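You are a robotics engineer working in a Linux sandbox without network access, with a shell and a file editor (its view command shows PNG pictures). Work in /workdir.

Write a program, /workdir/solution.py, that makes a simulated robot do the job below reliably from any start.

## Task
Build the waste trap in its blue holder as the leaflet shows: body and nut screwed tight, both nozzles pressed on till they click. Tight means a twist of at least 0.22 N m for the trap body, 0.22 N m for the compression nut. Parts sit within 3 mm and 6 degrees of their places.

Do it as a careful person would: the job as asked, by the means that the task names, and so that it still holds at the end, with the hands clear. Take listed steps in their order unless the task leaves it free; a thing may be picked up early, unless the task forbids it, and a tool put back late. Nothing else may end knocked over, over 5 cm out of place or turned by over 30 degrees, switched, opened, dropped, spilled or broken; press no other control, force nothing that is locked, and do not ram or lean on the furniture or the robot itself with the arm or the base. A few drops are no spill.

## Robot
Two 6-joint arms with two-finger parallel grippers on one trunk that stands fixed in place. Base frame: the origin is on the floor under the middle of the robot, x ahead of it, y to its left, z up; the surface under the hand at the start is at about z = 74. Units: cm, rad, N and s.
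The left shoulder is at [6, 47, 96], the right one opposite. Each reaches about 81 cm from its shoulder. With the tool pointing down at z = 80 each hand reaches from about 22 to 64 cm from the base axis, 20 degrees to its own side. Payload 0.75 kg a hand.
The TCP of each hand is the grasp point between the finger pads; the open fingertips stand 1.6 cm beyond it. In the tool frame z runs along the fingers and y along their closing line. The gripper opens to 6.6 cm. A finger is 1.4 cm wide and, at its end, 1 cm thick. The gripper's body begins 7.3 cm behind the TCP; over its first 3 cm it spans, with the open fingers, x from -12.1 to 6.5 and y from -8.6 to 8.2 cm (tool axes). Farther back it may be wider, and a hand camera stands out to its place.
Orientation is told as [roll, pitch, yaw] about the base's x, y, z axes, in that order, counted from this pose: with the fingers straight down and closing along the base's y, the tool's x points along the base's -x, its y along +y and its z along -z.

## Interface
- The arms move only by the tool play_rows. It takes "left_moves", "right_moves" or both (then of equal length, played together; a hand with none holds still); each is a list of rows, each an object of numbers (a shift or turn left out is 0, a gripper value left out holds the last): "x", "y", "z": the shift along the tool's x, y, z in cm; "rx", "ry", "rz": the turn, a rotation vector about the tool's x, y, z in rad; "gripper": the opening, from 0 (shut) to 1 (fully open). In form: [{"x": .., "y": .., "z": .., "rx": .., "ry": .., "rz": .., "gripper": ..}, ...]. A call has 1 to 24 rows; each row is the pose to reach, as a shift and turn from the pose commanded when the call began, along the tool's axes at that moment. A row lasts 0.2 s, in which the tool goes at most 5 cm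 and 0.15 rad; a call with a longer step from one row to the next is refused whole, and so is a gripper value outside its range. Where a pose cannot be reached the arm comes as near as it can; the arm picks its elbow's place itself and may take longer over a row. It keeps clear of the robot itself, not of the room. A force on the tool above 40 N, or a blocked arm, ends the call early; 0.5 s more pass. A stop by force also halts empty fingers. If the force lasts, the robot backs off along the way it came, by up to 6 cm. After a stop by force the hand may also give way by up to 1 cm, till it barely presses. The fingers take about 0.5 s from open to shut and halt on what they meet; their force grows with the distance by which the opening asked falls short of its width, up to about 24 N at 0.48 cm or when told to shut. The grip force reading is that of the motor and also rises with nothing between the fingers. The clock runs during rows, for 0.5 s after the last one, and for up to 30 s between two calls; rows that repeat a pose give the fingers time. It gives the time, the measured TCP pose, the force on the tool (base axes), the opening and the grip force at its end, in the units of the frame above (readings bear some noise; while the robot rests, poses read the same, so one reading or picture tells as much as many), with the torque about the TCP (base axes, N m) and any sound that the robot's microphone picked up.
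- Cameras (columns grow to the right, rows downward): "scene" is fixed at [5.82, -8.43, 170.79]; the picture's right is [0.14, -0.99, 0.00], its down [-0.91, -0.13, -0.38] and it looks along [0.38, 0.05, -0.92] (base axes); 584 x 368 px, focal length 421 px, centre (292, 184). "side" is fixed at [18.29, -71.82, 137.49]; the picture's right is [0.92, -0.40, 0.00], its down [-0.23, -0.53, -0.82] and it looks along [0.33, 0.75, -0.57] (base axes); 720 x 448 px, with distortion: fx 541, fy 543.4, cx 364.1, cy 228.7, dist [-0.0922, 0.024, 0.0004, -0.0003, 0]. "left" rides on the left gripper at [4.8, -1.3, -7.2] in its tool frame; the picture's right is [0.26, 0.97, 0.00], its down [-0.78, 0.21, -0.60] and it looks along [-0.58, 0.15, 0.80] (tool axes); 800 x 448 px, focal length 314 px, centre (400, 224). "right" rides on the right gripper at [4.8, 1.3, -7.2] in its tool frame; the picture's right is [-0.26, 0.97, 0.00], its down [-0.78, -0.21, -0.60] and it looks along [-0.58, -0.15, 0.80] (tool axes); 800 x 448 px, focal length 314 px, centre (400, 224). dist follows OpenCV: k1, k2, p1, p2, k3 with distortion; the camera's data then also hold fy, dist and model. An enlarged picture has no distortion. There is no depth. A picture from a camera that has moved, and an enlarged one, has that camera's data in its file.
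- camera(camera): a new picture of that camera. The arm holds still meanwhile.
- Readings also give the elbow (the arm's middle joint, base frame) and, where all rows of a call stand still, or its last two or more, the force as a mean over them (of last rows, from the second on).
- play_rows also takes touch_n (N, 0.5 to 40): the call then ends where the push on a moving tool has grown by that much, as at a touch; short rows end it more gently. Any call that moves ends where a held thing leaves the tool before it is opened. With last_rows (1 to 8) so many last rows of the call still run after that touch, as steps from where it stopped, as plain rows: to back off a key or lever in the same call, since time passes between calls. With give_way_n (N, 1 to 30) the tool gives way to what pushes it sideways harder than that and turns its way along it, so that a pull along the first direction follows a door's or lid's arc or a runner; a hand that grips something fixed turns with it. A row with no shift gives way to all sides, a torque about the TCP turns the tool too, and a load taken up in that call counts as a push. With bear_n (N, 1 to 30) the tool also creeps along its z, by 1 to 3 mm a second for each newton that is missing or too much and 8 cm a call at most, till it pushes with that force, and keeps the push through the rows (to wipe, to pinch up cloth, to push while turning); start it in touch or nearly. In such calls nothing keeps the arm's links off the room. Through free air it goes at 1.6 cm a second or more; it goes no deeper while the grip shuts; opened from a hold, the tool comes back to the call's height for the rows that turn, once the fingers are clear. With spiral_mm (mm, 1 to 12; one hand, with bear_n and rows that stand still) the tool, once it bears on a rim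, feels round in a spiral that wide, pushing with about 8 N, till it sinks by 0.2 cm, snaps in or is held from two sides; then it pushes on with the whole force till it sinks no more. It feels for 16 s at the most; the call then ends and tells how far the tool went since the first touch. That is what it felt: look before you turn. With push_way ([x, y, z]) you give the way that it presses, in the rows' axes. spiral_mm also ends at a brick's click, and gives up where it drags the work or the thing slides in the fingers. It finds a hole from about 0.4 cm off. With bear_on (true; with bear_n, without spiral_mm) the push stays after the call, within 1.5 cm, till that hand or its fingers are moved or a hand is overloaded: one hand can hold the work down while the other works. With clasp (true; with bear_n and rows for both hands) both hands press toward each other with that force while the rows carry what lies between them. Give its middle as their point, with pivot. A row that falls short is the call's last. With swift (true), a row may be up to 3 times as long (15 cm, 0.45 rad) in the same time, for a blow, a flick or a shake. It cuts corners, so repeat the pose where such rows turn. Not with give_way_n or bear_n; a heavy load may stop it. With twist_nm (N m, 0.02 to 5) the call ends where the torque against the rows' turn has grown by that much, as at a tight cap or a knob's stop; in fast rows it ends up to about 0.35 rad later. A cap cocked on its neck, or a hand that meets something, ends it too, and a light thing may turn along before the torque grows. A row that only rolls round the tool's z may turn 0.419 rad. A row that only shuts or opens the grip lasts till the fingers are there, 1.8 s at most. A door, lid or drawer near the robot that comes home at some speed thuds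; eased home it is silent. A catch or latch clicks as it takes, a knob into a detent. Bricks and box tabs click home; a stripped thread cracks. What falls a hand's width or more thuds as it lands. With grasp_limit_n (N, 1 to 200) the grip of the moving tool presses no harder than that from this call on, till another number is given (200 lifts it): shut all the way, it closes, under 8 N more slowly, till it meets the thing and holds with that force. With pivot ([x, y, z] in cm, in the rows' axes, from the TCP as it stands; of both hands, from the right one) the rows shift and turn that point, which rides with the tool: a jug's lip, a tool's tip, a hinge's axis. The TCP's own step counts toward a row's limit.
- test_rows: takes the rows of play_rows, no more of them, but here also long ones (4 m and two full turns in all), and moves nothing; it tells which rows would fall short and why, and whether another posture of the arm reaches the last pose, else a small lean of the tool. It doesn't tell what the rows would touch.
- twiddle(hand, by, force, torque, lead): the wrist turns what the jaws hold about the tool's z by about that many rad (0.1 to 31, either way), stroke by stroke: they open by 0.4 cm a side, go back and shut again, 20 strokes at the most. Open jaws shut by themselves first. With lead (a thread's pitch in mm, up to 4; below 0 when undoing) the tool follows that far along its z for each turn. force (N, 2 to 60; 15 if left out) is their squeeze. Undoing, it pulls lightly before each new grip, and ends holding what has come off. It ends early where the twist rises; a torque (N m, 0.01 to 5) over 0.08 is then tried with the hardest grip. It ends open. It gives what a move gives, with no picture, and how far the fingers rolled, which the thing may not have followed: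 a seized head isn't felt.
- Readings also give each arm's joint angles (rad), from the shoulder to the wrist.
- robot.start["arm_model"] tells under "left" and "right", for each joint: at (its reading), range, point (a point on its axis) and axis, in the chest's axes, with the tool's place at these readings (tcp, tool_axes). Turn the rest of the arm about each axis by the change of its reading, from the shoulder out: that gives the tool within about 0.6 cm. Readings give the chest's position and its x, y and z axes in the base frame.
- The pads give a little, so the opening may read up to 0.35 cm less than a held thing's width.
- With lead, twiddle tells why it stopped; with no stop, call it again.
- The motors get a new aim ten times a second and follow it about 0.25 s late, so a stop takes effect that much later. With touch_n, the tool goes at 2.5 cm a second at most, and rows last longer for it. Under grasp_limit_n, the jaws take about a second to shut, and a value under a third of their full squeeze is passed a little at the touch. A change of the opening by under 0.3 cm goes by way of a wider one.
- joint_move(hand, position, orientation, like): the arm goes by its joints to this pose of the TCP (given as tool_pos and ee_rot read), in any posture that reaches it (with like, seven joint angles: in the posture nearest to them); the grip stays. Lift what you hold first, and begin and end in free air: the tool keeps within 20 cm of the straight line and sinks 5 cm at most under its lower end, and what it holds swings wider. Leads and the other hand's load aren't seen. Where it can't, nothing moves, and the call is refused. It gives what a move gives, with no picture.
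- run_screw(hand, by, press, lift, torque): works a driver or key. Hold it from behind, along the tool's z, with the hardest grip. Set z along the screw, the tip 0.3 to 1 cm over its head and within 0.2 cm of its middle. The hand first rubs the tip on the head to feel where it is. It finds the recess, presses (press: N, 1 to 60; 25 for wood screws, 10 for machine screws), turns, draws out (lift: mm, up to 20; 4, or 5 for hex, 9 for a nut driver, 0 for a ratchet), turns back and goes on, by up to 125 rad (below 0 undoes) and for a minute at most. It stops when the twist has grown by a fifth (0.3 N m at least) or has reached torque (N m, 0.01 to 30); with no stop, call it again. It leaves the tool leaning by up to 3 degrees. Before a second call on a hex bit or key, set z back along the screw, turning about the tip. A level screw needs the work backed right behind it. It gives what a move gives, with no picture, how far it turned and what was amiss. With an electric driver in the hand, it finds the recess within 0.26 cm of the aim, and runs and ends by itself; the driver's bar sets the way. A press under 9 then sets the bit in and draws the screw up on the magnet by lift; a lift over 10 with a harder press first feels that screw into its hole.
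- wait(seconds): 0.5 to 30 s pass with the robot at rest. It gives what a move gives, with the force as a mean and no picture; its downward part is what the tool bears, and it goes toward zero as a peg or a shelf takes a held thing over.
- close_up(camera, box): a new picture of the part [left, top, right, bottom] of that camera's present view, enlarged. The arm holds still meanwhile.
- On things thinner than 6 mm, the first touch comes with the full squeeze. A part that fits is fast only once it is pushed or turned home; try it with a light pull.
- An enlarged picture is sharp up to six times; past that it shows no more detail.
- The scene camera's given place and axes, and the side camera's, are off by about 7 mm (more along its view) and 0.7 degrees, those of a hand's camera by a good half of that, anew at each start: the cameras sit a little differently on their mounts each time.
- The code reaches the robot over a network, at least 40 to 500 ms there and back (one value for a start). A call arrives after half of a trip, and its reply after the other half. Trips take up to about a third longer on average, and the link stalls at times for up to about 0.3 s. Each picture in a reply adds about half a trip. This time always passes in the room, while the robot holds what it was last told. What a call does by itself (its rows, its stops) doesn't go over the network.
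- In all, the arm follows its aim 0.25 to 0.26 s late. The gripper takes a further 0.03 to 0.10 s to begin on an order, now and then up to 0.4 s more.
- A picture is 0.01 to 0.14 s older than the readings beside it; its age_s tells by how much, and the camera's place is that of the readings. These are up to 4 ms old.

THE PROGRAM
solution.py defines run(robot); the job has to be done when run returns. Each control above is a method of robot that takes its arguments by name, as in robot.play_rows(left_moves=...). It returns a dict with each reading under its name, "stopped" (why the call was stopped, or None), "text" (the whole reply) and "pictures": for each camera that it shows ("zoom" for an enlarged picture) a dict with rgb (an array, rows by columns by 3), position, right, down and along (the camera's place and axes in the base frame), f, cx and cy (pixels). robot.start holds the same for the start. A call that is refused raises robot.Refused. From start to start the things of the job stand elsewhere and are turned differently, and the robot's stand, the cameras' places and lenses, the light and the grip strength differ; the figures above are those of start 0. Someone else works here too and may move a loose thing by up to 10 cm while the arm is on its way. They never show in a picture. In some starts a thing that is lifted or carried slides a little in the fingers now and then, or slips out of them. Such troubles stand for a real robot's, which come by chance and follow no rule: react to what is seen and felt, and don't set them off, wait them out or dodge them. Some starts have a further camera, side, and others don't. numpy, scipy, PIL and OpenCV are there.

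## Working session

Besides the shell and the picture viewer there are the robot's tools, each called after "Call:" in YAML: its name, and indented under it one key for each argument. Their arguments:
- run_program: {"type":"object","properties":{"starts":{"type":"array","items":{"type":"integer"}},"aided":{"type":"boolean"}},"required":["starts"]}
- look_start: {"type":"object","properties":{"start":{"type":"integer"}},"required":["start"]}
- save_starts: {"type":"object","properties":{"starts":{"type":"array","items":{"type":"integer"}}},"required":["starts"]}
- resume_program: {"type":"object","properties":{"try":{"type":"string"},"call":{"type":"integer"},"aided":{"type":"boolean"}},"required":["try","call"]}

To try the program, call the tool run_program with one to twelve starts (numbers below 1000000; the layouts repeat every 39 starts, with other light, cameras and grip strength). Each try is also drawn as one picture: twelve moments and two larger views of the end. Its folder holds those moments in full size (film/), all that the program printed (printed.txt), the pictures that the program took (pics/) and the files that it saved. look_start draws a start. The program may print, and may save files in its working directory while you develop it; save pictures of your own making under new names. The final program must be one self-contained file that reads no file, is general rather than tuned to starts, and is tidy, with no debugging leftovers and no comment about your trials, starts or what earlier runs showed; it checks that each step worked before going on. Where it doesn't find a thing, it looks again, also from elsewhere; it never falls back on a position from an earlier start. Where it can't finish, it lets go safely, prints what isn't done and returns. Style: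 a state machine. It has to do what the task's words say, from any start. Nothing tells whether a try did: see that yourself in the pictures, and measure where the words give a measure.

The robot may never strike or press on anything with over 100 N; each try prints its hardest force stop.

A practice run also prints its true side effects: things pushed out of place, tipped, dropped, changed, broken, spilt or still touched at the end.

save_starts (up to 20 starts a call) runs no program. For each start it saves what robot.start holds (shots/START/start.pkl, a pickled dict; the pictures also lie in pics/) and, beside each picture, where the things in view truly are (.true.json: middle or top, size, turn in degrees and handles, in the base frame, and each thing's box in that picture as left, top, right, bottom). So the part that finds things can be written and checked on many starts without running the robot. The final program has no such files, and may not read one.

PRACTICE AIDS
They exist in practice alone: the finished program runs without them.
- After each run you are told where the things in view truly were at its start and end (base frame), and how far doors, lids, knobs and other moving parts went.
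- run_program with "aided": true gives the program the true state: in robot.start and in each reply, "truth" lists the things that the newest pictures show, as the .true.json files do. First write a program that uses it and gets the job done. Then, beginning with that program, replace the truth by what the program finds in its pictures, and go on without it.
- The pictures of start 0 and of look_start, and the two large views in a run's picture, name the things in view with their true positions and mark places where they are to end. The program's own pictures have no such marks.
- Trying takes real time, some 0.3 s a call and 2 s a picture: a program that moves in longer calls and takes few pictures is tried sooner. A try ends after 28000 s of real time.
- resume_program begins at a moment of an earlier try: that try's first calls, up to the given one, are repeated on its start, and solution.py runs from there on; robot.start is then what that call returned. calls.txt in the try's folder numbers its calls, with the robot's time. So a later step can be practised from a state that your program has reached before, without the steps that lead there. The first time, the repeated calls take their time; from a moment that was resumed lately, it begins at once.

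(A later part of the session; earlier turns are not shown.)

```bash
cd /workdir/dev; cat p1_solid.py p2_fit.py p4_shapes.py
```

```text
# ---------------------------------------------------------------- shapes

(NOTHING, MAT, SLATE, SAGE, WHITE, GREY, YELLOW, RED, GREEN, BLUE, BLACK, STEEL) = range(12)


class Lathe:
    """A piece turned about its z axis. The profile runs outward along the foot, up, and in again."""

    def __init__(self, profile, paint, at=None):
        self.paint, self.at = paint, np.eye(4) if at is None else at
        profile = np.array(profile, float)
        self.a, self.b = profile, np.roll(profile, -1, axis=0)
        run = self.b - self.a
        self.normal = unit(np.stack([run[:, 1], -run[:, 0]], axis=1))
        self.real = np.maximum(self.a[:, 0], self.b[:, 0]) > 1e-6
        ring = [[np.cos(t), np.sin(t)] for t in np.arange(12) * np.pi / 6]
        line = np.vstack([np.linspace(a, b, int(np.linalg.norm(b - a) / 2.5) + 2)[:-1] for a, b in zip(self.a, self.b)])
        self.corners = carry(self.at, [[r * c, r * s, z] for r, z in line for c, s in ring])

    def cast(self, eye, rays):
        """Distance to the first hit of each ray, and the surface normal there."""
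        o, d = carry(inverse(self.at), eye), rays @ self.at[:3, :3]
        a, b, n = self.a[self.real], self.b[self.real], self.normal[self.real]
        flat = np.abs(n[:, 0]) < 1e-6
        slope = -n[:, 1] / np.where(flat, 1, n[:, 0])
        r0, dr = a[:, 0] + slope * (o[2] - a[:, 1]), slope * d[:, 2:]
        dd, od = (d[:, :2] ** 2).sum(axis=1, keepdims=True), (d[:, :2] @ o[:2])[:, None]
        A, B, C = dd - dr * dr, od - r0 * dr, o[:2] @ o[:2] - r0 * r0
        with np.errstate(all="ignore"):
            t = (-B - np.sign(n[:, 0]) * np.sqrt(B * B - A * C)) / A
            t = np.where(flat, (a[:, 1] - o[2]) / d[:, 2:], t)
            r, z = np.sqrt(o[:2] @ o[:2] + 2 * od * t + dd * t * t), o[2] + t * d[:, 2:]
            run = b - a
            share = ((r - a[:, 0]) * run[:, 0] + (z - a[:, 1]) * run[:, 1]) / (run ** 2).sum(axis=1)
            on = np.abs((r - a[:, 0]) * n[:, 0] + (z - a[:, 1]) * n[:, 1]) < 1e-3
            t = np.where(on & (share >= 0) & (share <= 1) & (t > 0), t, np.inf)
        k = t.argmin(axis=1)
        t = t[np.arange(len(k)), k]
        out = unit((o + np.where(np.isfinite(t), t, 0)[:, None] * d)[:, :2])
        return t, np.column_stack([out * n[k, :1], n[k, 1]]) @ self.at[:3, :3].T

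    def distance(self, points):
        """How far points are from the piece, with its hollows filled."""
        local, outer = carry(inverse(self.at), points), self.normal[:, 0] > 0.05
        a, b = self.a[outer], self.b[outer]
        beside = np.hypot(local[:, :1], local[:, 1:2]) - np.maximum(a[:, 0], b[:, 0])
        beyond = np.maximum(a[:, 1] - local[:, 2:], local[:, 2:] - b[:, 1])
        inside = np.minimum(np.maximum(beside, beyond), 0)
        return (np.hypot(np.maximum(beside, 0), np.maximum(beyond, 0)) + inside).min(axis=1)

    def edges(self, eye, gap):
        """Points and tangents along the creases and outlines that may show from eye."""
        o = carry(inverse(self.at), eye)
        far, bearing = np.hypot(o[0], o[1]) + 1e-9, np.arctan2(o[1], o[0])
        points, tangents = [], []
        for i, ((r, z), n, before) in enumerate(zip(self.a, self.normal, np.roll(self.normal, 1, axis=0))):
            if r > 1e-6:
                count = int(np.clip(2 * np.pi * r / gap, 10, 72))
                t = (np.arange(count) + 0.5) * 2 * np.pi / count
                outward = far * np.cos(t) - r
                front, front_before = (m[0] * outward + m[1] * (o[2] - z) > 0 for m in (n, before))
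                t = bearing + t[(front | front_before) if n @ before < 0.6 else (front != front_before)]
                points.append(np.column_stack([r * np.cos(t), r * np.sin(t), np.full(len(t), z)]))
                tangents.append(np.column_stack([-np.sin(t), np.cos(t), 0 * t]))
            run = self.b[i] - self.a[i]
            count = int(min(np.hypot(*run) / gap + 0.5, 24))
            if n[0] > 0.05 and count and abs(c := (r - n[1] * (o[2] - z) / n[0]) / far) < 1:
                rz = self.a[i] + np.outer((np.arange(count) + 0.5) / count, run)
                for t in (bearing + np.arccos(c), bearing - np.arccos(c)):
                    spin = np.array([[np.cos(t), np.sin(t), 0], [0, 0, 1]])
                    points.append(rz @ spin)
                    tangents.append(np.tile(unit(run @ spin), (count, 1)))
        return carry(self.at, np.vstack(points)), np.vstack(tangents) @ self.at[:3, :3].T


class Block:
    """A convex piece with flat faces. With lines, only these pairs of corners count as its edges."""

    def __init__(self, corners, paint, lines=None):
        self.paint, self.corners = paint, np.array(corners, float)
        hull = ConvexHull(self.corners)
        planes = hull.equations
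        self.planes = planes[np.unique(planes.round(5) + 0.0, axis=0, return_index=True)[1]]
        if lines is None:
            lines = sorted({tuple(sorted(set(hull.simplices[i]) & set(hull.simplices[j])))
                            for i, near in enumerate(hull.neighbors) for j in near
                            if planes[i, :3] @ planes[j, :3] < 0.995})
        self.lines = [self.corners[list(ends)] for ends in lines]

    def cast(self, eye, rays):
        toward, height = rays @ self.planes[:, :3].T, self.planes[:, :3] @ eye + self.planes[:, 3]
        with np.errstate(all="ignore"):
            t = -height / toward
        enter = np.where(toward < 0, t, -np.inf)
        first, last = enter.max(axis=1), np.where(toward >= 0, t, np.inf).min(axis=1)
        return np.where((first <= last) & (first > 0), first, np.inf), self.planes[enter.argmax(axis=1), :3]

    def distance(self, points):
        return (points @ self.planes[:, :3].T + self.planes[:, 3]).max(axis=1)

    def edges(self, eye, gap):
        points, tangents = [np.zeros((0, 3))], [np.zeros((0, 3))]
        for a, b in self.lines:
            count = int(min(np.linalg.norm(b - a) / gap + 0.4, 40))
            points.append(a + np.outer((np.arange(count) + 0.5) / max(count, 1), b - a))
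            tangents.append(np.tile(unit(b - a), (count, 1)))
        return np.vstack(points), np.vstack(tangents)


def prism(outline, low, high, paint, lines=None):
    return Block([[x, y, z] for z in (low, high) for x, y in outline], paint, lines)


def box(x0, x1, y0, y1, low, high, paint, lines=None):
    return prism([(x0, y0), (x1, y0), (x1, y1), (x0, y1)], low, high, paint, lines)


def hexagon(radius):
    return [(radius * np.cos(t), radius * np.sin(t)) for t in np.arange(6) * np.pi / 3]


class Solid:
    """A rigid thing made of pieces."""

    def __init__(self, *pieces):
        self.pieces = pieces
        self.corners = np.vstack([piece.corners for piece in pieces])
        self.balls = []
        for piece in pieces:
            middle = (piece.corners.min(axis=0) + piece.corners.max(axis=0)) / 2
            self.balls.append((middle, 1.05 * np.linalg.norm(piece.corners - middle, axis=1).max()))
        self.middle = (self.corners.min(axis=0) + self.corners.max(axis=0)) / 2
        self.radius = np.linalg.norm(self.corners - self.middle, axis=1).max()

    def edges(self, eye, gap):
        points, tangents = zip(*(piece.edges(eye, gap) for piece in self.pieces))
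        return np.vstack(points), np.vstack(tangents)


def cast(placed, eye, rays):
    """What unit rays from eye meet among (solid, pose) pairs: distance, normal, paint and index."""
    n = len(rays)
    depth, normal, paint, index = np.full(n, np.inf), np.zeros((n, 3)), np.zeros(n, int), np.full(n, -1)
    for k, (solid, T) in enumerate(placed):
        o, d = carry(inverse(T), eye), rays @ T[:3, :3]
        for piece, (middle, radius) in zip(solid.pieces, solid.balls):
            to = middle - o
            outside = to @ to - radius ** 2
            near = np.flatnonzero(d @ to > (np.sqrt(outside) if outside > 0 else -np.inf))
            if len(near):
                t, facing = piece.cast(o, d[near])
                first = t < depth[near]
                near = near[first]
                depth[near], normal[near] = t[first], facing[first] @ T[:3, :3].T
                paint[near], index[near] = piece.paint, k
    return depth, normal, paint, index


# ---------------------------------------------------------------- fitting shapes to pictures

class Frame:
    """A pose on a parent frame, or in the base frame. With a solid, it is a thing in the room.

    Its spread tells how far a fit may move it from its mean. With no spread it is fixed."""

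    def __init__(self, local, parent=None, solid=None):
        self.local, self.parent, self.solid, self.fitted_spread = local, parent, solid, None
        self.believe(None)

    @property
    def T(self):
        return self.parent.T @ self.local if self.parent else self.local

    def chain(self):
        return self.parent.chain() + [self] if self.parent else [self]

    def hang(self, parent):
        """Makes the frame ride on another one from now on, where it is."""
        self.local, self.parent = inverse(parent.T) @ self.T if parent else self.T, parent
        self.believe(None)

    def believe(self, spread):
        """Takes six standard deviations in the frame's own axes, or their covariance."""
        self.mean = self.local
        self.spread = np.diag(np.square(spread)) if np.ndim(spread) == 1 else spread

    def drift(self):
        return twist(inverse(self.mean) @ self.local)


# For each paint: the range of its log brightness, its two tints, and how far these scatter.
PAINTS = {
    MAT: (4.2, 4.8, 0.103, -0.006, 0.015),
    SLATE: (3.7, 4.7, -0.083, -0.003, 0.02),
    SAGE: (4.4, 5.1, 0.005, 0.028, 0.01),
    WHITE: (4.75, 5.6, 0.038, 0.002, 0.014),
    GREY: (4.1, 4.95, 0.007, -0.002, 0.013),
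    YELLOW: (4.3, 5.2, 0.36, 0.073, 0.045),
    RED: (3.8, 4.8, 0.36, -0.14, 0.05),
    GREEN: (3.7, 4.7, -0.083, 0.225, 0.05),
    BLUE: (3.4, 4.8, -0.31, -0.05, 0.06),
    BLACK: (2.0, 4.0, 0.03, 0.003, 0.025),
    STEEL: (4.7, 5.7, 0.01, 0.0, 0.03),
}
MAT_COLOUR = np.array([112.0, 94.0, 80.0])
USUAL_LIGHT = {MAT: 4.62, SLATE: 4.35, SAGE: 4.9, WHITE: 5.08}


def shades(rgb):
    """Log brightness and two tints of colours."""
    r, g, b = np.moveaxis(rgb, -1, 0)
    total = r + g + b + 24
    return np.stack([np.log(total / 3), (r - b) / total, (g - (r + b) / 2) / total], axis=-1)


def likeness(shade, paint, shadow=0.0):
    """From 0 to 1: how well shades suit a paint, which may lie in so deep a shadow."""
    low, high, a, b, scatter = PAINTS[paint]
    off = ((np.maximum(low - shadow - shade[..., 0], 0) + np.maximum(shade[..., 0] - high, 0)) / 0.15) ** 2
    off = off + ((shade[..., 1] - a) ** 2 + 2 * (shade[..., 2] - b) ** 2) / scatter ** 2
    return 1 / (1 + (off / 5) ** 2)


class View:
    """A picture and the frame of its camera. The gains undo that camera's brightness and colour cast."""

    def __init__(self, picture, camera, gains=(1, 1, 1)):
        self.camera, self.f = camera, picture["f"]
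        self.centre = np.array([picture["cx"], picture["cy"]]) - 0.5
        self.rgb = cv2.GaussianBlur(picture["rgb"] * np.float32(gains), (0, 0), 0.6)
        self.size = np.array(self.rgb.shape[1::-1])
        self.shade, self.maps = shades(self.rgb), {}

    def expose(self, room):
        """Brings the picture to the brightness that the paints of the known things usually have."""
        pixels = np.mgrid[8:self.size[0]:20, 8:self.size[1]:20].reshape(2, -1).T
        paint = cast([(thing.solid, thing.T) for thing in room], self.camera.T[:3, 3], self.rays(pixels))[2]
        light = lookup(self.shade, pixels)[:, 0]
        lack = np.concatenate([np.zeros(9)] + [usual - light[paint == known] for known, usual in USUAL_LIGHT.items()])
        self.rgb = self.rgb * np.float32(np.exp(np.clip(np.median(lack), -0.5, 0.5)))
        self.shade, self.maps = shades(self.rgb), {}

    def map(self, paint, blur=0):
        """Where the picture has that paint."""
        if (paint, blur) not in self.maps:
            self.maps[paint, blur] = (cv2.GaussianBlur(self.map(paint), (0, 0), blur) if blur
                                      else likeness(self.shade, paint).astype(np.float32))
        return self.maps[paint, blur]

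    def project(self, points):
        local = carry(inverse(self.camera.T), points)
        return self.centre + self.f * local[..., :2] / np.maximum(local[..., 2:], 1e-3)

    def rays(self, pixels):
        local = np.column_stack([(pixels - self.centre) / self.f, np.ones(len(pixels))])
        return unit(local) @ self.camera.T[:3, :3].T

    def holds(self, pixels, margin=3):
        return ((pixels > margin) & (pixels < self.size - 1 - margin)).all(axis=-1)


def camera_pose(picture):
    axes = np.column_stack([picture[k] for k in ("right", "down", "along")])
    return pose(picture["position"], Rotation.from_matrix(axes).as_matrix())


def lookup(image, pixels):
    """The image's values at any array of pixels, with the channels last."""
    count = pixels.size // 2
    flat = np.zeros((count // 256 + 1, 256, 2), np.float32)
    flat.reshape(-1, 2)[:count] = pixels.reshape(-1, 2)
    found = cv2.remap(image, flat, None, cv2.INTER_LINEAR, borderMode=cv2.BORDER_REPLICATE)
    found = found.reshape(flat.size // 2, -1)
    return found[:count].reshape(*pixels.shape[:-1], found.shape[1])


class Outline:
    """Points on the edges of one thing that a view should show, and where it does show them."""

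    def __init__(self, view, thing, room, spacing=7.0):
        self.view, self.thing = view, thing
        T, eye = thing.T, view.camera.T[:3, 3]
        self.eye = carry(inverse(T), eye)
        self.gap = spacing * np.linalg.norm(self.eye - thing.solid.middle) / view.f
        points, tangents = thing.solid.edges(self.eye, self.gap)
        pixels = view.project(carry(T, points))
        self.kept = np.flatnonzero(view.holds(pixels))
        self.points, self.pixels = points[self.kept], pixels[self.kept]
        if not len(self.kept):
            return
        along = unit(view.project(carry(T, self.points + 0.01 * tangents[self.kept])) - self.pixels)
        self.across = np.column_stack([-along[:, 1], along[:, 0]])
        sides = np.vstack([self.pixels + s * self.across for s in (0, -1.0, 1.0)])
        depth, normal, paint, index = (a.reshape(3, len(along), *a.shape[1:]) for a in
                                       cast([(t.solid, t.T) for t in room], eye, view.rays(sides)))
        own = np.linalg.norm(carry(T, self.points) - eye, axis=1)
        depth = np.minimum(depth, 1e4)
        mine = index[1:] == room.index(thing)
        shows = (depth[0] > own - 0.15) & mine.any(axis=0) & (mine | (depth[1:] > own - 0.3)).all(axis=0)
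        step = ((paint[1] != paint[2]) | (np.abs(depth[1] - depth[2]) > 0.4 + 6 * own / view.f)
                | ((normal[1] * normal[2]).sum(axis=1) < 0.6))
        good = shows & step
        self.kept, self.points, self.pixels = self.kept[good], self.points[good], self.pixels[good]
        flip = (~mine[0] | (mine[1] & (depth[2] < depth[1])))[good, None]
        self.across = np.where(flip, -self.across[good], self.across[good])
        self.inside, self.outside = np.where(flip, paint[:0:-1, good].T, paint[1:, good].T).T

    def __len__(self):
        return len(self.kept)

    def search(self, reach):
        """Finds the likeliest edges within reach pixels across each point."""
        steps = np.arange(-reach - 3, reach + 3.01, 0.5)
        line = self.pixels[:, None] + steps[:, None] * self.across[:, None]
        along = self.across[:, None, ::-1] * [1, -1]
        colour = sum(lookup(self.view.rgb, line + s * along) for s in (-1.2, 0, 1.2)) / 3
        change = colour[:, 2:] - colour[:, :-2]
        grey = change.mean(axis=2, keepdims=True)
        strength = np.sqrt(grey[..., 0] ** 2 + 3 * ((change - grey) ** 2).sum(axis=2))
        left, middle, right = strength[:, 4:-6], strength[:, 5:-5], strength[:, 6:-4]
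        peak = (middle > left) & (middle >= right)
        offset = steps[6:-6] + 0.25 * (left - right) / np.minimum(left - 2 * middle + right, -1e-6) * peak
        strongest = strength.max(axis=1, keepdims=True).clip(1e-3)
        score = peak * middle ** 2 / (middle ** 2 + 4.0 ** 2) * (middle / strongest) ** 0.5
        shade = shades(colour)
        for paint in set(self.inside):
            rows = self.inside == paint
            inner, outer, hollow = (likeness(shade[rows, k:k - 12], paint, shadow)
                                    for k, shadow in ((1, 0.8 * (paint == GREY)), (11, 0.0), (11, 1.5)))
            apart = (self.outside[rows] != paint)[:, None]
            score[rows] *= (0.05 + 0.95 * inner) * np.where(apart, 1 - 0.7 * outer, 0.05 + 0.65 * hollow)
        score *= self.view.holds(line[:, 6:-6], 1)
        best = np.argsort(-score, axis=1)[:, :4]
        self.offsets, self.scores = np.take_along_axis(offset, best, 1), np.take_along_axis(score, best, 1)

    def misfit(self, tolerance):
        """Each point's distance from its best edge, and the weight that it deserves."""
        moved = ((self.view.project(carry(self.thing.T, self.points)) - self.pixels) * self.across).sum(axis=1)
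        miss = moved[:, None] - self.offsets
        weight = self.scores / (1 + (miss / tolerance) ** 2) ** 2
        best = np.arange(len(miss)), weight.argmax(axis=1)
        return miss[best], weight[best]

    def local(self):
        return carry(inverse(self.view.camera.T) @ self.thing.T, self.points)

    def pull(self):
        """How each point's pixel moves across its edge as the point moves before the camera."""
        local = self.local()
        slant = (self.across * local[:, :2]).sum(axis=1) / local[:, 2]
        return np.column_stack([self.across, -slant]) * (self.view.f / local[:, 2:])

    def motions(self):
        """For each loose frame, how its six freedoms move each point before the camera."""
        local, found = self.local(), {}
        for end, sign in ((self.thing, 1), (self.view.camera, -1)):
            for frame in loose_frames([end]):
                T = inverse(self.view.camera.T) @ frame.T
                axes = np.broadcast_to(T[:3, :3].T, (len(local), 3, 3))
                motion = np.concatenate([axes, np.cross(axes, (local - T[:3, 3])[:, None])], axis=1)
                found[frame] = found.get(frame, 0) + sign * motion
        return found

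    def slopes(self):
        pull = self.pull()
        return {frame: np.einsum("nij,nj->ni", motion, pull) for frame, motion in self.motions().items()}


def loose_frames(ends):
    return list(dict.fromkeys(frame for end in ends for frame in end.chain() if frame.spread is not None))


def adjust(outlines, frames, tolerance, noise=1.5):
    """One Gauss-Newton step of the frames toward the edges found and toward their beliefs."""
    place = {frame: slice(6 * i, 6 * i + 6) for i, frame in enumerate(frames)}
    H, g = np.zeros((6 * len(frames),) * 2), np.zeros(6 * len(frames))
    for frame, at in place.items():
        H[at, at] = np.linalg.inv(frame.spread)
        g[at] = H[at, at] @ frame.drift()
    for outline in outlines:
        miss, weight = outline.misfit(tolerance)
        weight = weight / max(noise, tolerance) ** 2
        slopes = {frame: slope for frame, slope in outline.slopes().items() if frame in place}
        for frame, slope in slopes.items():
            g[place[frame]] += slope.T @ (weight * miss)
            for other, other_slope in slopes.items():
                H[place[frame], place[other]] += slope.T @ (weight[:, None] * other_slope)
    covariance = np.linalg.inv(H)
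    for frame, at in place.items():
        frame.local, frame.fitted_spread = frame.local @ untwist(-covariance[at] @ g), covariance[at, at]


def fit(views, things, room, reaches=(10, 5, 3), frames=None):
    """Moves the loose frames until the things' edges lie on those in the views."""
    if frames is None:
        frames = loose_frames([view.camera for view in views] + list(things))
    for reach in reaches:
        outlines = [o for view in views for thing in things if len(o := Outline(view, thing, room))]
        for outline in outlines:
            outline.search(reach)
        for share in (0.7, 0.5, 0.35, 0.25):
            adjust(outlines, frames, max(share * reach, 0.8))


def align(view, things, room, frame, seed=0, blurs=(12, 8, 5, 3, 2), tries=400):
    """Searches one frame's whole spread for the pose that puts the things' outlines on their paints."""
    dice, centre, scatter = np.random.default_rng(seed), np.zeros(6), frame.spread
    for blur in blurs:
        steps = dice.multivariate_normal(centre, scatter, tries, method="eigh")
        steps[0], score = centre, np.zeros(tries)
        for thing in things:
            outline = Outline(view, thing, room, 9.0)
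            if not len(outline) or not (rim := outline.inside != outline.outside).any():
                continue
            local = outline.local()[rim] + np.einsum("ki,nij->knj", steps, outline.motions()[frame][rim])
            pixels = view.centre + view.f * local[..., :2] / np.maximum(local[..., 2:], 0.5)
            for paint in set(outline.inside[rim]):
                rows = outline.inside[rim] == paint
                aside, image = (1 + 0.7 * blur) * outline.across[rim][rows], view.map(paint, blur)
                step = lookup(image, pixels[:, rows] - aside) - lookup(image, pixels[:, rows] + aside)
                score += step.sum(axis=(1, 2)) / np.sqrt(rim.sum() + 10)
        drift = frame.drift() + steps
        best = steps[np.argsort(0.02 * (drift @ np.linalg.inv(frame.spread) * drift).sum(axis=1) - score)[:tries // 16]]
        frame.local = frame.local @ untwist(best[:5].mean(axis=0))
        scatter = 1.5 * np.cov(best.T) + 0.1 * scatter


def guesses(view, things, room, frame, count=3, reach=24, tries=3000):
    """A few different poses within one frame's spread that bring the things' outlines onto edges."""
    steps = np.random.default_rng(0).multivariate_normal(np.zeros(6), frame.spread, tries, method="eigh")
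    score, moves = np.zeros(tries), [np.zeros((tries, 1))]
    for outline in (o for thing in things if len(o := Outline(view, thing, room))):
        outline.search(reach)
        moves.append(steps @ outline.slopes()[frame].T)
        miss = moves[-1][..., None] - outline.offsets
        score += (outline.scores / (1 + (miss / 3) ** 2) ** 2).max(axis=2).sum(axis=1)
    moves, found = np.hstack(moves), []
    for _ in range(count):
        found.append(frame.local @ untwist(steps[best := score.argmax()]))
        score[np.sqrt(np.mean((moves - moves[best]) ** 2, axis=1)) < 3] = -1
    return found


# ---------------------------------------------------------------- the things of the job, z = 0 at the foot

def turned(paint, *profile, at=None):
    return Lathe(profile, paint, at)


def holder_shape():
    wall = [(3.92, 1.2), (3.92, 2.82), (2.8, 2.82), (2.61, 2.65), (2.61, 1.2)]
    sides = [Block([(*hexagon(r)[j], z) for r, z in wall for j in (k - 1, k)], SLATE) for k in range(6)]
    screws = [turned(STEEL, (0, 1.1), (0.3, 1.1), (0.3, 1.42), (0, 1.42), at=pose((x, y, 0)))
              for x in (-4, 4) for y in (-5, 5)]
    return Solid(box(-4.98, 4.98, -5.97, 5.97, 0, 1.2, SLATE), *sides, *screws)


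def leaflet_shape():
    """A sheet that leans back from its foot; only its lower edges stand out against the table."""
    sheet = [[(0.525 * z + back, y, z) for back in (0, 0.3) for z in heights for y in (-21, 21)]
             for heights in ((0.1, 10), (10, 26.3))]
    return Solid(Block(sheet[0], WHITE, [(0, 1), (0, 2), (1, 3)]), Block(sheet[1], WHITE, []))


def body_shape():
    shell = turned(WHITE, (2.9, 0), (2.9, 5.77), (2.2, 5.77), (2.2, 7.8), (1.89, 7.8), (1.64, 7.35),
                   (1.64, 5.5), (2.5, 5.5), (2.5, 0))
    outlet = turned(WHITE, (0, 2.51), (1.6, 2.51), (1.6, 4.52), (1.95, 4.52), (1.95, 6), (1.33, 6), (1.33, 3),
                    (0, 3), at=pose((0, 0, 3.48), rot_y(np.pi / 2)))
    return Solid(shell, outlet)


def pipe_shape():
    tube = turned(WHITE, (1.28, 0), (1.6, 0), (1.6, 10.03), (2.1, 10.03), (2.1, 11.5), (1.28, 11.5))
    sockets = [turned(WHITE, (0, 6.4), (1.255, 6.4), (1.255, 9.5), (0.86, 9.5), (0.86, 8), (0, 8),
                      at=pose((side * 4.8, 0, 0))) for side in (-1, 1)]
    arms = [turned(WHITE, (0, 1.36), (0.91, 1.36), (0.91, 3.9), (0, 3.9),
                   at=pose((0, 0, 7), rot_y(side * np.pi / 2))) for side in (-1, 1)]
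    return Solid(tube, *sockets, *arms)


def finger_shape(side):
    """One finger in the tool frame, with y counted from its pad."""
    mirror = [1, side, 1]
    blade = [(0.87, -0.04, 1.6), (0.87, 0.16, 1.6), (-0.11, -0.04, 1.6), (-0.11, 0.16, 1.6),
             (1.78, 0.4, -3), (1.78, 2.18, -3), (-2.11, 0.51, -4), (-2.11, 2.2, -4)]
    root = [(1.8, 0.5, -3), (1.8, 2.3, -3), (-2.3, 0.6, -4), (-2.3, 2.3, -4),
            (-3.4, 0.8, -7.3), (-3.4, 2.4, -7.3), (2.2, 0.7, -7.3), (2.2, 2.4, -7.3)]
    knuckle = [(2 + 1.25 * np.cos(t), y, 1.25 * np.sin(t) - 5.6) for t in np.arange(10) * np.pi / 5
               for y in (0.55, 2.35)]
    return Solid(Block(np.multiply(blade, mirror), BLACK, [(1, 5), (0, 2), (2, 6)]),
                 Block(np.multiply(root, mirror), BLACK, []), Block(np.multiply(knuckle, mirror), BLACK, []))


FINGERS = {side: finger_shape(side) for side in (1, -1)}

SHAPES = {
    "holder": holder_shape(),
    "mat": Solid(box(-12, 22, -25, 25, -1, -0.5, MAT, [])),
    "neighbours": Solid(*(box(-14, 28, side * near, side * 70, 0, high, NOTHING)
                          for side in (1, -1) for near, high in ((32.5, 2), (37, 8)))),
    "plinth": Solid(box(-20, 19.4, -70, 70, 78, 83.9, NOTHING)),
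    "board": Solid(box(-3.6, 3.6, -19, 19, 0, 0.78, SAGE), box(-3.4, 3.4, 14.15, 15.9, 0.78, 1.58, SAGE),
                   turned(SAGE, (0, 0.78), (1.21, 0.78), (1.21, 2.85), (0, 2.85), at=pose((0, -12.5, 0)))),
    "leaflet": leaflet_shape(),
    "bottom": Solid(turned(WHITE, (0, 2.02), (2.82, 2.02), (2.82, 4.06), (2.44, 4.06), (2.44, 5.6), (2.11, 5.6),
                           (2.11, 2.48), (0, 2.48)), prism(hexagon(2.44), 0, 2.02, WHITE)),
    "catcher": Solid(turned(BLUE, (0, 0), (1.85, 0), (1.97, 0.15), (1.97, 2.28), (1.73, 2.28), (1.73, 0.2),
                            (0.355, 0.2), (0.355, 3.78), (0.65, 3.78), (0.65, 5), (0, 5))),
    "seal": Solid(turned(BLACK, (2.57, 0), (2.825, 0), (2.88, 0.055), (2.88, 0.445), (2.825, 0.5), (2.57, 0.5),
                         (2.515, 0.445), (2.515, 0.055))),
    "body": body_shape(),
    "cone": Solid(turned(RED, (1.65, 0), (1.72, 0), (1.87, 0.45), (2.145, 0.45), (2.145, 0.9), (1.68, 0.9))),
    "nut": Solid(turned(GREY, (2.3, 0), (2.64, 0), (2.64, 2.2), (1.78, 2.2), (1.64, 2.05), (1.64, 1.9),
                        (2.3, 1.9))),
    "pipe": pipe_shape(),
    "valve": Solid(turned(YELLOW, (0, 0), (0.69, 0), (0.8, 0.12), (0.8, 1.47), (0.6, 1.47), (0.6, 2.68),
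                          (0.48, 2.8), (0, 2.8))),
    "nozzle": Solid(turned(GREY, (1.3, 0), (1.62, 0), (1.62, 1.3), (1.02, 1.3), (1.05, 3.8), (0.9, 4.4),
                           (0.68, 4.4), (0.68, 1), (1.3, 1))),
    "washer": Solid(turned(GREEN, (0.95, 0), (1.2, 0), (1.2, 0.73), (1.99, 0.73), (1.99, 1.2), (0.95, 1.2))),
}
```

```bash
cd /workdir/dev; cat p5_find.py p6_linkage.py p7_arm.py
```

```text
# ---------------------------------------------------------------- finding things in pictures

# The turn after which a thing looks the same again; round things have none.
PERIOD = {"holder": np.pi, "board": 2 * np.pi, "leaflet": 2 * np.pi, "bottom": np.pi / 3, "body": 2 * np.pi,
          "pipe": np.pi}
FURNITURE = ("holder", "board", "leaflet")
RINGS = ("seal", "cone", "washer")
FALLEN = 0.64


class Thing(Frame):
    """One thing of the job: loose on the table, riding in a hand, or built in."""

    def __init__(self, name, local, parent=None):
        super().__init__(local, parent, SHAPES[name])
        self.name, self.paint, self.built, self.sure = name, self.solid.pieces[0].paint, False, False

    @property
    def middle(self):
        return carry(self.T, self.solid.middle)

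    def loosen(self, frame, deviations):
        """Sets how far a fit may shift and turn the thing, along and about the axes of that frame."""
        carried = adjoint(inverse(self.T) @ frame) * deviations
        carried[5] *= 1.0 if self.name in PERIOD else 0.02
        self.believe(carried @ carried.T)

    def doubt(self, across, height, tilt, turn):
        """Loosens the thing about the point on which it rests."""
        T = self.T
        if lean(T) > 0.1:
            height, tilt = max(height, min(across / 3, 0.3)), max(tilt, turn)
        foot = np.r_[carry(T, self.solid.middle * UP)[:2], carry(T, self.solid.corners)[:, 2].min()]
        self.loosen(pose(foot), [across, across, height, tilt, tilt, turn])

    def trust(self):
        """Leaves a fit little freedom with a loose thing, less with a built one, and none with the rest."""
        if self.built:
            self.doubt(0.03, 0.01, 0.003, 0.01)
        elif self.name == "holder" or self.parent:
            self.believe(None)
        else:
            self.doubt(0.1, 0.01, 0.002, 0.01)


def attitudes(name, tumbled=False):
    """The orientations in which a thing may rest, each with a handicap for being unusual.

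    One that has tumbled may lean on something, and is about as likely in one attitude as in another."""
    if name in FURNITURE:
        turns = np.arange(-0.24, 0.25, 0.06)
        return [(rot_z(a + b), 0.03 * b) for a in turns for b in ((0, np.pi) if name == "board" else (0,))]
    upright = [rot_z(a) for a in np.arange(0, PERIOD.get(name, 0.1), np.pi / 12)]
    tilts = [] if name in RINGS else [0.9, np.pi / 2] if name == "pipe" else [np.pi / 2]
    tilts += [0.5, 1.05, 2.1, 2.6] * tumbled
    rolls = {"body": (0, np.pi), "bottom": (0, np.pi / 6)}.get(name, (0,))
    fallen = [rot_z(a) @ rot_x(tilt) @ rot_z(roll) for tilt in tilts for roll in rolls
              for a in np.arange(20) * np.pi / 10]
    inverted = [R @ rot_x(np.pi) for R in upright if name in ("bottom", "body", "cone", "nut", "washer")]
    handicaps = (0.0, 0.03, 0.02) if tumbled else (0.0, 0.08, 0.15)
    return [(R, handicap) for group, handicap in zip((upright, fallen, inverted), handicaps) for R in group]


def support_height(points, room):
    """The height of the table, or of the board or holder on it, under each point."""
    heights = np.full(len(points), TABLE)
    for thing in room:
        if thing.name in ("holder", "board"):
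            local = carry(inverse(thing.T), points)
            for piece in (piece for piece in thing.solid.pieces if isinstance(piece, Block)):
                low, high = piece.corners.min(axis=0), piece.corners.max(axis=0)
                over = ((local[:, :2] > low[:2]) & (local[:, :2] < high[:2])).all(axis=1)
                heights[over] = np.maximum(heights[over], TABLE + high[2])
    return heights


def dropped(name, T, room=()):
    """The pose T moved up or down till the thing rests on what is under it."""
    points = carry(T, SHAPES[name].corners)
    return shifted(T, UP * (support_height(points, room) - points[:, 2]).max())


def cover(view, things):
    """The pixels that the things hide."""
    hidden = np.zeros(view.size[::-1], np.uint8)
    for thing in things:
        for piece in thing.solid.pieces:
            pixels = view.project(carry(thing.T, piece.corners)).clip(-1e4, 1e4)
            cv2.fillConvexPoly(hidden, cv2.convexHull(pixels.round().astype(np.int32)), 1)
    return hidden


def spots(view, image, solid, low, high):
    """Places over a stretch of the table where the image shows a blot of the solid's size, best first."""
    blur = 0.35 * np.prod(np.ptp(solid.corners, axis=0)[:2]) ** 0.5
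    step, margin = blur / 5, 3 * blur
    x, y = np.meshgrid(*(np.arange(a - margin, b + margin, step) for a, b in zip(low, high)))
    grid = np.stack([x, y, np.full(x.shape, TABLE + solid.middle[2])], axis=-1)
    pixels = view.project(grid)
    seen = lookup(image, pixels)[..., 0] * view.holds(pixels, 0)
    blot = cv2.GaussianBlur(seen, (0, 0), 5) - 0.7 * cv2.GaussianBlur(seen, (0, 0), 12)
    peak = (blot == ndimage.maximum_filter(blot, 11)) & (blot > 0.02)
    peak &= ((grid[..., :2] > low) & (grid[..., :2] < high)).all(axis=-1)
    return grid[peak][np.argsort(-blot[peak])]


def grain(image, floor):
    """The direction of an image's edges as a doubled angle, of full length where they are clear."""
    dx, dy = (cv2.Sobel(np.float32(image), -1, *way, scale=0.25).reshape(*image.shape[:2], -1)
              for way in ((1, 0), (0, 1)))
    power = (dx * dx + dy * dy).sum(axis=2) + floor ** 2
    return (dx * dx - dy * dy).sum(axis=2) / power, 2 * (dx * dy).sum(axis=2) / power


def matches(view, image, name, spot, tumbled):
    """Scores the thing's silhouette in each attitude near a spot: (score, handicap, pose), best first."""
    solid, eye = SHAPES[name], view.camera.T[:3, 3]
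    step = np.clip(solid.radius / 20, 0.1, 0.5)
    half, slack = int(solid.radius / step) + 4, int(0.7 * solid.radius / step) + 2
    grid = np.mgrid[-half - slack:half + slack + 1, -half - slack:half + slack + 1].transpose(1, 2, 0)
    grid = spot + step * grid @ swing(UP, spot - eye).T[:2]
    pixels = view.project(grid)
    seen, edges = lookup(image, pixels)[..., 0] * view.holds(pixels, 0), grain(lookup(view.rgb, pixels), 25)
    rays, found = unit(grid[slack:-slack, slack:-slack] - eye).reshape(-1, 3), []
    for R, handicap in attitudes(name, tumbled):
        T = pose(spot - R @ solid.middle, R)
        inside = np.uint8(cast([(solid, T)], eye, rays)[3] == 0).reshape(2 * half + 1, -1)
        around, rim = cv2.dilate(inside, np.ones((7, 7), np.uint8)) - inside, grain(inside, 0.3)
        kernels = [inside / inside.sum() - around / around.sum(), *(rim / np.hypot(*rim).sum())]
        score = sum(cv2.matchTemplate(layer, np.float32(kernel), cv2.TM_CCORR)
                    for layer, kernel in zip([seen, *edges], kernels)) / 2
        row, column = np.unravel_index(score.argmax(), score.shape)
        ray = grid[row + half, column + half] - eye
        place = eye + ray * (carry(dropped(name, T), solid.middle)[2] - eye[2]) / ray[2]
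        found.append((score.max() - handicap, handicap, pose(place - R @ solid.middle, R)))
    return sorted(found, key=lambda match: -match[0])


def agreement(view, thing, room):
    """From 0 to 1: how much of the thing's outline the view bears out."""
    if not len(outline := Outline(view, thing, room, 4.0)):
        return 0.0
    outline.search(3)
    return outline.misfit(2.5)[1].sum() / (len(outline) + 3)


def hexagon_turn(view, bottom, room):
    """By how much the trap bottom must be turned for the edges of its shaded hexagon to lie on those seen."""
    start, turns, scores = bottom.local, np.radians(np.arange(-30, 30, 2)), []
    for turn in turns:
        bottom.local = start @ pose(R=rot_z(turn))
        outline = Outline(view, bottom, room, 2.0)
        low = np.flatnonzero(outline.points[:, 2] < 1.9)
        if len(low) < 10:
            break
        line = outline.pixels[low, None] + np.arange(-2, 2.1, 0.5)[:, None] * outline.across[low, None]
        light = lookup(view.shade, line)[..., 0]
        scores.append(np.sqrt(np.abs(light[:, 4:] - light[:, :-4]).max(axis=1)).mean())
    bottom.local = start
    return turns[np.argmax(scores)] if len(scores) == len(turns) else 0.0


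def seat(view, name, T, room):
    """A thing fitted to the view from a rough pose, resting on what lies under it."""
    ray = carry(T, SHAPES[name].middle) - view.camera.T[:3, 3]
    if name not in FURNITURE:
        T = shifted(T, ray * (dropped(name, T, room)[2, 3] - T[2, 3]) / ray[2])
    thing = Thing(name, T)
    thing.doubt(2.0, *((0.01, 0.001) if name in FURNITURE else (0.2, 0.02)), 0.15)
    widest = max(0.12 * thing.solid.radius * view.f / np.linalg.norm(ray), 5)
    fit([view], [thing], room + [thing], np.geomspace(widest, 2, 3 if widest < 8 else 5), [thing])
    return thing


def find(view, name, low, high, room, tumbled=False, places=6):
    """The likeliest thing of that name over a stretch of the table, and its merit from 0 to 1."""
    solid, best = SHAPES[name], (0.0, None)
    paint = solid.pieces[0].paint
    image = view.map(paint) * (1 - cover(view, [thing for thing in room if thing.paint == paint]))
    middle = np.array([*np.add(low, high) / 2, TABLE + solid.middle[2]])
    for spot in [middle] if name in ("board", "leaflet") else spots(view, image, solid, low, high)[:places]:
        tried = []
        for score, handicap, T in matches(view, image, name, spot, tumbled):
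            if len(tried) == (10 if tumbled else 3) or score < max(best[0] - 0.2, 0.1):
                break
            if not any(T[:3, 2] @ R[:, 2] > 0.8 and (name != "board" or T[:3, 0] @ R[:, 0] > 0) for R in tried):
                tried.append(T[:3, :3])
                thing = seat(view, name, T, room)
                merit = (score + agreement(view, thing, room + [thing]) - handicap) / 2
                best = max(best, (merit, thing), key=lambda result: result[0])
        if best[0] > 0.62:
            break
    return best


def mosaic(whole, tiles):
    """A picture enlarged, with sharp tiles laid into it at its own brightness."""
    zoom = round(tiles[0]["f"] / whole["f"])
    rgb = cv2.resize(np.float32(whole["rgb"]), None, fx=zoom, fy=zoom, interpolation=cv2.INTER_LINEAR)
    joined = dict(whole, rgb=rgb, **{key: zoom * whole[key] for key in ("f", "cx", "cy")})
    for tile in tiles:
        k = joined["f"] / tile["f"]
        onto = np.array([[k, 0, joined["cx"] - 0.5 - k * (tile["cx"] - 0.5)],
                         [0, k, joined["cy"] - 0.5 - k * (tile["cy"] - 0.5)]])
        laid = cv2.warpAffine(np.float32(tile["rgb"]), onto, rgb.shape[1::-1], borderValue=(-1e6,) * 3)
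        there = laid[..., 0] >= 0
        rgb[there] = laid[there] * np.median((rgb[there] + 1) / (laid[there] + 1))
    return joined


def mat_gains(picture, camera, points, hiders=()):
    """The gains that give the brown mat its usual colour in a picture, from points that mostly lie on it."""
    view = View(picture, camera)
    pixels = view.project(points)
    hidden = cv2.dilate(cover(view, hiders), np.ones((15, 15), np.uint8))
    colours = lookup(view.rgb, pixels[view.holds(pixels) & (lookup(hidden, pixels)[:, 0] == 0)])
    shade = shades(colours) / [0.15, 0.015, 0.01]
    alike = (((shade[:, None] - shade) ** 2).sum(axis=2) < 1) & (colours.mean(axis=1) > 55)
    return MAT_COLOUR / colours[alike[alike.sum(axis=1).argmax()]].mean(axis=0)


def spread_points(low, high, gap):
    return np.array([(x, y, TABLE) for x in np.arange(low[0], high[0], gap)
                     for y in np.arange(low[1], high[1], gap)])


# ---------------------------------------------------------------- arm geometry

UPPER_ARM, FOREARM, WRIST = np.array([5.955, 0.0, 30.0]), 30.0, 19.97
DOWN = np.diag([-1.0, 1.0, -1.0])


def hand_axes(yaw, pitch=0.0):
    """Tool axes with the fingers down, then swung toward the heading yaw by pitch."""
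    return rot_z(yaw) @ rot_y(-pitch) @ DOWN


class Linkage:
    """The six joints of one arm."""

    def __init__(self, model, chest):
        self.shoulder = np.array(model["point"][1]) + chest
        self.sense = -np.sign(model["axis"][0][2])
        self.limits = np.delete(np.array(model["range"]), 2, axis=0)

    def chain(self, q):
        """Elbow, wrist and tool pose at joint angles q."""
        R = rot_z(-self.sense * q[0]) @ rot_y(q[1])
        elbow = self.shoulder + R @ UPPER_ARM
        R = R @ rot_y(q[2] - np.pi / 2)
        wrist = elbow + FOREARM * R[:, 0]
        R = R @ rot_x(-self.sense * q[3]) @ rot_y(q[4]) @ rot_x(-self.sense * q[5])
        return elbow, wrist, pose(wrist + WRIST * R[:, 0], R @ rot_y(np.pi / 2))

    def tool(self, q):
        return self.chain(q)[2]

    def solve(self, T):
        """Joint angles for a tool pose, elbow up and wrist bent down, or None beyond reach."""
        w = T[:3, 3] - WRIST * T[:3, 2] - self.shoulder
        upper, span = np.linalg.norm(UPPER_ARM), np.linalg.norm(w)
        if not 12 < span < upper + FOREARM - 0.01:
            return None
        bearing, r = np.arctan2(w[1], w[0]), np.hypot(w[0], w[1])
        tip = np.arctan2(r, w[2]) - np.arccos((upper ** 2 + span ** 2 - FOREARM ** 2) / (2 * upper * span))
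        slope = np.arctan2(upper * np.cos(tip) - w[2], r - upper * np.sin(tip))
        q1 = tip - np.arctan2(UPPER_ARM[0], UPPER_ARM[2])
        W = (rot_z(bearing) @ rot_y(slope)).T @ T[:3, :3] @ rot_y(-np.pi / 2)
        rolls = np.arctan2(W[1, 0], -W[2, 0]), np.arctan2(W[0, 1], W[0, 2])
        return np.array([-self.sense * bearing, q1, slope + np.pi / 2 - q1, -self.sense * rolls[0],
                         np.arccos(np.clip(W[0, 0], -1, 1)), -self.sense * rolls[1]])

    def allows(self, q, margin=0.0):
        """Whether q keeps off the joints' stops, a stretched elbow and a straight wrist."""
        inside = (q > self.limits[:, 0] + 0.03 + margin) & (q < self.limits[:, 1] - 0.03 - margin)
        return inside.all() and q[2] > 0.36 + margin and q[4] > 0.15 + margin

    def bearing(self, p):
        return np.arctan2(p[1] - self.shoulder[1], p[0] - self.shoulder[0])


# ---------------------------------------------------------------- one arm with its hand and camera

OPEN = 6.6
# Half the dead band that friction gives each joint: the command must lead the joint by this much.
DEAD_BAND = np.array([0.002, 0.0135, 0.007, 0.003, 0.003, 0.002])
# How far the readings may be off: the six joints, the shoulder's place, and the hand on the wrist.
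FAULT_SPREAD = np.array([0.008, 0.012, 0.012, 0.035, 0.035, 0.06, 0.4, 0.4, 0.4, 0.1, 0.1, 0.25, 0.005, 0.005, 0.02])
LOCAL_SPREAD = np.array([0.08, 0.08, 0.08, 0.004, 0.004, 0.004])


class Arm:
    """Moves one hand by true poses. Its pictures teach it how these differ from its readings."""

    def __init__(self, robot, side):
        self.robot, self.side = robot, side
        self.held, self.held_width, self.clicked, self.shunned = None, 0.0, False, []
        self.linkage = Linkage(robot.start["arm_model"][side], np.array(robot.start["chest position"]))
        self.faults, self.fault_spread, self.local_fault = np.zeros(15), np.diag(FAULT_SPREAD ** 2), np.zeros(6)
        self.tool, self.lead, self.trim, self.gains = Frame(np.eye(4)), np.zeros(6), np.zeros(6), np.ones(3)
        self.fingers = [Frame(np.eye(4), self.tool, solid) for solid in FINGERS.values()]
        self.q = np.delete(robot.start[side + "_joint angles"], 2)
        self.fitted_at = self.q
        self.read(robot.start)
        self.mount = inverse(self.linkage.tool(self.q)) @ camera_pose(robot.start["pictures"][side])
        self.camera = Frame(self.mount, self.tool)
        self.home = self.joints(pose((24, np.sign(self.linkage.shoulder[1]) * 45, 106), DOWN))

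    def model(self, q, faults):
        return shifted(self.linkage.tool(q + faults[:6]), faults[6:9]) @ untwist(faults[9:])

    def true(self, q):
        """The pose that the tool truly has when the joints read q."""
        return self.model(q, self.faults) @ untwist(self.local_fault)

    def joints(self, T):
        """The joint readings that put the tool truly at T, or None beyond reach."""
        T = T @ inverse(untwist(self.faults[9:]) @ untwist(self.local_fault))
        q = self.linkage.solve(shifted(T, -self.faults[6:9]))
        return None if q is None else q - self.faults[:6]

    def note(self, reading):
        q = self.linkage.solve(reading)
        if q is not None:
            self.local_fault *= np.exp(-np.abs(q - self.q).max() / 0.4)
            self.q = q
        self.tool.local = self.true(self.q)

    def read(self, reply):
        value = {key[len(self.side) + 1:]: item for key, item in reply.items() if key.startswith(self.side + "_")}
        self.note(pose(value["tool_pos"], Rotation.from_euler("xyz", value["ee_rot"]).as_matrix() @ DOWN))
        self.opening, self.reply = value["opening"], reply
        self.force, self.moment = np.array(value.get("mean force", value["force"])), np.array(value["moment"])
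        for sign, finger in zip(FINGERS, self.fingers):
            finger.local = pose((0, sign * self.opening / 2, 0))

    def view(self):
        """A new picture from the hand's camera."""
        picture, before = self.robot.camera(camera=self.side)["pictures"][self.side], self.q
        self.note(camera_pose(picture) @ inverse(self.mount))
        self.lead = self.lead - (self.q - before)
        return View(picture, self.camera, self.gains)

    def find_fingers(self, view):
        """Learns from the open fingers in a view how the camera truly sits on the hand."""
        self.camera.believe([0.3, 0.3, 0.4, 0.004, 0.004, 0.004])
        align(view, self.fingers, self.fingers, self.camera)
        fit([view], self.fingers, self.fingers, (8, 4, 2), [self.camera])
        self.camera.believe(None)

    def fault_slopes(self):
        here = inverse(self.model(self.q, self.faults))
        return np.column_stack([twist(here @ self.model(self.q, self.faults + step)) / 1e-4
                                for step in 1e-4 * np.eye(15)])

    def doubt(self):
        """Lets a fit move the tool as far as its true pose is still unknown."""
        slopes = self.fault_slopes()
        self.tool.local = self.model(self.q, self.faults)
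        self.tool.believe(slopes @ self.fault_spread @ slopes.T + np.diag(LOCAL_SPREAD ** 2))
        self.tool.local = self.true(self.q)

    def learn(self):
        """Takes the fitted pose of the tool into the estimate of the readings' faults."""
        gain = self.fault_spread @ self.fault_slopes().T @ np.linalg.inv(self.tool.spread)
        self.faults = self.faults + gain @ self.tool.drift()
        self.fault_spread = self.fault_spread + 0.7 * gain @ (self.tool.fitted_spread - self.tool.spread) @ gain.T
        self.local_fault, self.fitted_at = twist(inverse(self.model(self.q, self.faults)) @ self.tool.T), self.q

    def play(self, path, opening=None, touching=False, **options):
        """Follows joint readings row by row, with the command ahead of each joint by its dead band.

        In free air the command then falls back, so that the joints rest. In touch it stays as a push."""
        last, lead, wanted, commands = self.q, self.lead, np.clip(self.lead, -DEAD_BAND, DEAD_BAND), []
        for q in path:
            moving = np.abs(q - last) > 0.0015
            wanted, last = np.where(moving, np.sign(q - last) * DEAD_BAND, wanted), np.where(moving, q, last)
            lead = wanted if len(path) < 4 else lead + np.clip(wanted - lead, -0.008, 0.008)
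            commands.append(q + lead)
        if path and not touching:
            commands += [commands[-1], commands[-1], path[-1]]
        before, through = self.q, self.command(commands, opening, **options)
        if not touching:
            self.lead = np.where(np.abs(self.q - before) > 0.002, 0.6, 0.0) * self.lead
            if not through:
                raise Trouble(f"the {self.side} hand was stopped on its way")
        return through

    def command(self, commands, opening=None, **options):
        """Sends joint commands as they are, and tells whether they all ran."""
        for first in range(0, len(commands), 24):
            origin, part = inverse(self.linkage.tool(self.q + self.lead)), commands[first:first + 24]
            grip = {} if opening is None else {"gripper": min(opening / OPEN, 1.0)}
            rows = [dict(zip(("x", "y", "z", "rx", "ry", "rz"), twist(origin @ self.linkage.tool(q)).tolist()), **grip)
                    for q in part]
            self.send("play_rows", **{self.side + "_moves": rows}, **options)
            if self.reply["stopped"]:
                return False
            self.lead = part[-1] - self.q
        return True

    def send(self, control, **arguments):
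        self.read(getattr(self.robot, control)(**arguments))
        self.lead = np.zeros(6)
        self.clicked = self.clicked or any(sound in self.reply["text"] for sound in ("click", "snap"))
        if self.held and self.opening < 0.5 * self.held_width:
            raise Trouble(f"the {self.held.name} has left the fingers")

    @property
    def torque(self):
        """The torque of the last joint."""
        return abs(self.moment @ self.linkage.tool(self.q)[:3, 2])

    def stay(self, opening=None, rows=1, **options):
        """Holds the command as it is, and moves only the fingers."""
        aim, row = self.q + self.lead, {"x": 0.0} if opening is None else {"gripper": min(opening / OPEN, 1.0)}
        self.send("play_rows", **{self.side + "_moves": [row] * rows}, **options)
        self.lead = aim - self.q

    def line(self, T, pace):
        """Joint readings along the straight way to a true pose, as far as the arm reaches."""
        start, turn = self.tool.T, rot_log(self.tool.T[:3, :3].T @ T[:3, :3])
        shift, path = T[:3, 3] - start[:3, 3], []
        count = int(max(np.linalg.norm(shift) / pace, np.linalg.norm(turn) / min(0.06 * pace, 0.1))) + 1
        for share in np.arange(1, count + 1) / count:
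            q = self.joints(pose(start[:3, 3] + share * shift, start[:3, :3] @ rot_exp(share * turn)))
            if q is None or not self.linkage.allows(q) or np.abs(q - (path[-1] if path else self.q)).max() > 1:
                break
            path.append(q)
        return path

    def move(self, T, pace=1.5, **options):
        return self.play(self.line(T, pace), **options)

    def sweep(self, *stops):
        """Goes through joint readings by the direct way of the joints, starting and ending gently."""
        fine = np.vstack([self.q] + [np.linspace(a, b, int(np.abs(b - a).max() / 0.04) + 2)[1:]
                                     for a, b in zip((self.q, *stops), stops)])
        poses = [self.linkage.tool(q) for q in fine]
        steps = np.array([twist(inverse(a) @ b) for a, b in zip(poses, poses[1:])])
        rows = np.maximum(np.linalg.norm(steps[:, :3], axis=1) / 3.8, np.linalg.norm(steps[:, 3:], axis=1) / 0.115)
        gone = np.cumsum(rows) - rows / 2
        times = np.r_[0, np.cumsum(rows / np.minimum(0.25 + 0.3 * np.minimum(gone, rows.sum() - gone), 1))]
        ticks = np.linspace(0, times[-1], int(times[-1]) + 2)[1:]
        return self.play(list(np.column_stack([np.interp(ticks, times, angles) for angles in fine.T])))

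    def miss(self, T, point):
        """How far a point of the tool is from where the pose T would put it."""
        return carry(self.tool.T, point) - carry(T, point)

    def settle(self, T, point, across, height, tries):
        """Corrects small errors of a point of the tool, at last by the light wrist joints alone.

        A hand that is too low presses on nothing, so it gets twice the tries."""
        for attempt in range(2 * tries):
            miss, turn = self.miss(T, point), rot_log(self.tool.T[:3, :3] @ T[:3, :3].T)
            if attempt >= tries and miss[2] > -height:
                break
            if abs(miss[2]) > height or np.linalg.norm(miss[:2]) > 0.3 or np.linalg.norm(turn) > 0.025:
                self.move(T)
            elif np.linalg.norm(miss[:2]) > across:
                self.play([self.q + self.wrist_turn(-miss[:2], point)])
            else:
                break

    def stroke(self, T, wobble=0):
        """Pushes the held part toward the tool pose T. The wrist alone keeps its foot in line, and wobbles it."""
        foot, wrist = self.held.local[:3, 3], pose(-WRIST * UP)
        if (q := self.joints(T)) is None or np.abs(q - self.q).max() > 0.5:
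            raise Trouble("the seat is out of reach")
        axis, path = unit(foot + WRIST * UP), [(self.q + q + self.trim) / 2, q + self.trim]
        turn = min(0.08 * wobble, 0.22, 0.04 / (np.linalg.norm(T[:2, :3] @ axis) + 0.01))
        for phase in np.arange(1, 12 if wobble else 0) * np.pi / 6:
            turned = T @ wrist @ pose(R=rot_exp(turn * np.sin(phase) * axis)) @ inverse(wrist)
            aside = 0.22 * (wobble - 1) * np.array([np.cos(phase), np.sin(phase)])
            path.append(q + self.trim + wrap(self.joints(turned) - q).clip(-0.5, 0.5) + self.wrist_turn(aside, foot))
        self.play(path + [q + self.trim], touching=True)
        self.trim = np.clip(self.trim + self.wrist_turn(-0.8 * self.miss(T, foot)[:2], foot), -0.04, 0.04)

    def wrist_turn(self, shift, point):
        """The turn of the wrist that shifts a point of the tool sideways by that much."""
        turns = np.eye(6)[3:5]
        slopes = np.column_stack([self.miss(self.true(self.q - 0.001 * turn), point)[:2] / 0.001 for turn in turns])
        return np.linalg.solve(slopes.T @ slopes + 4 * np.eye(2), slopes.T @ shift) @ turns
```

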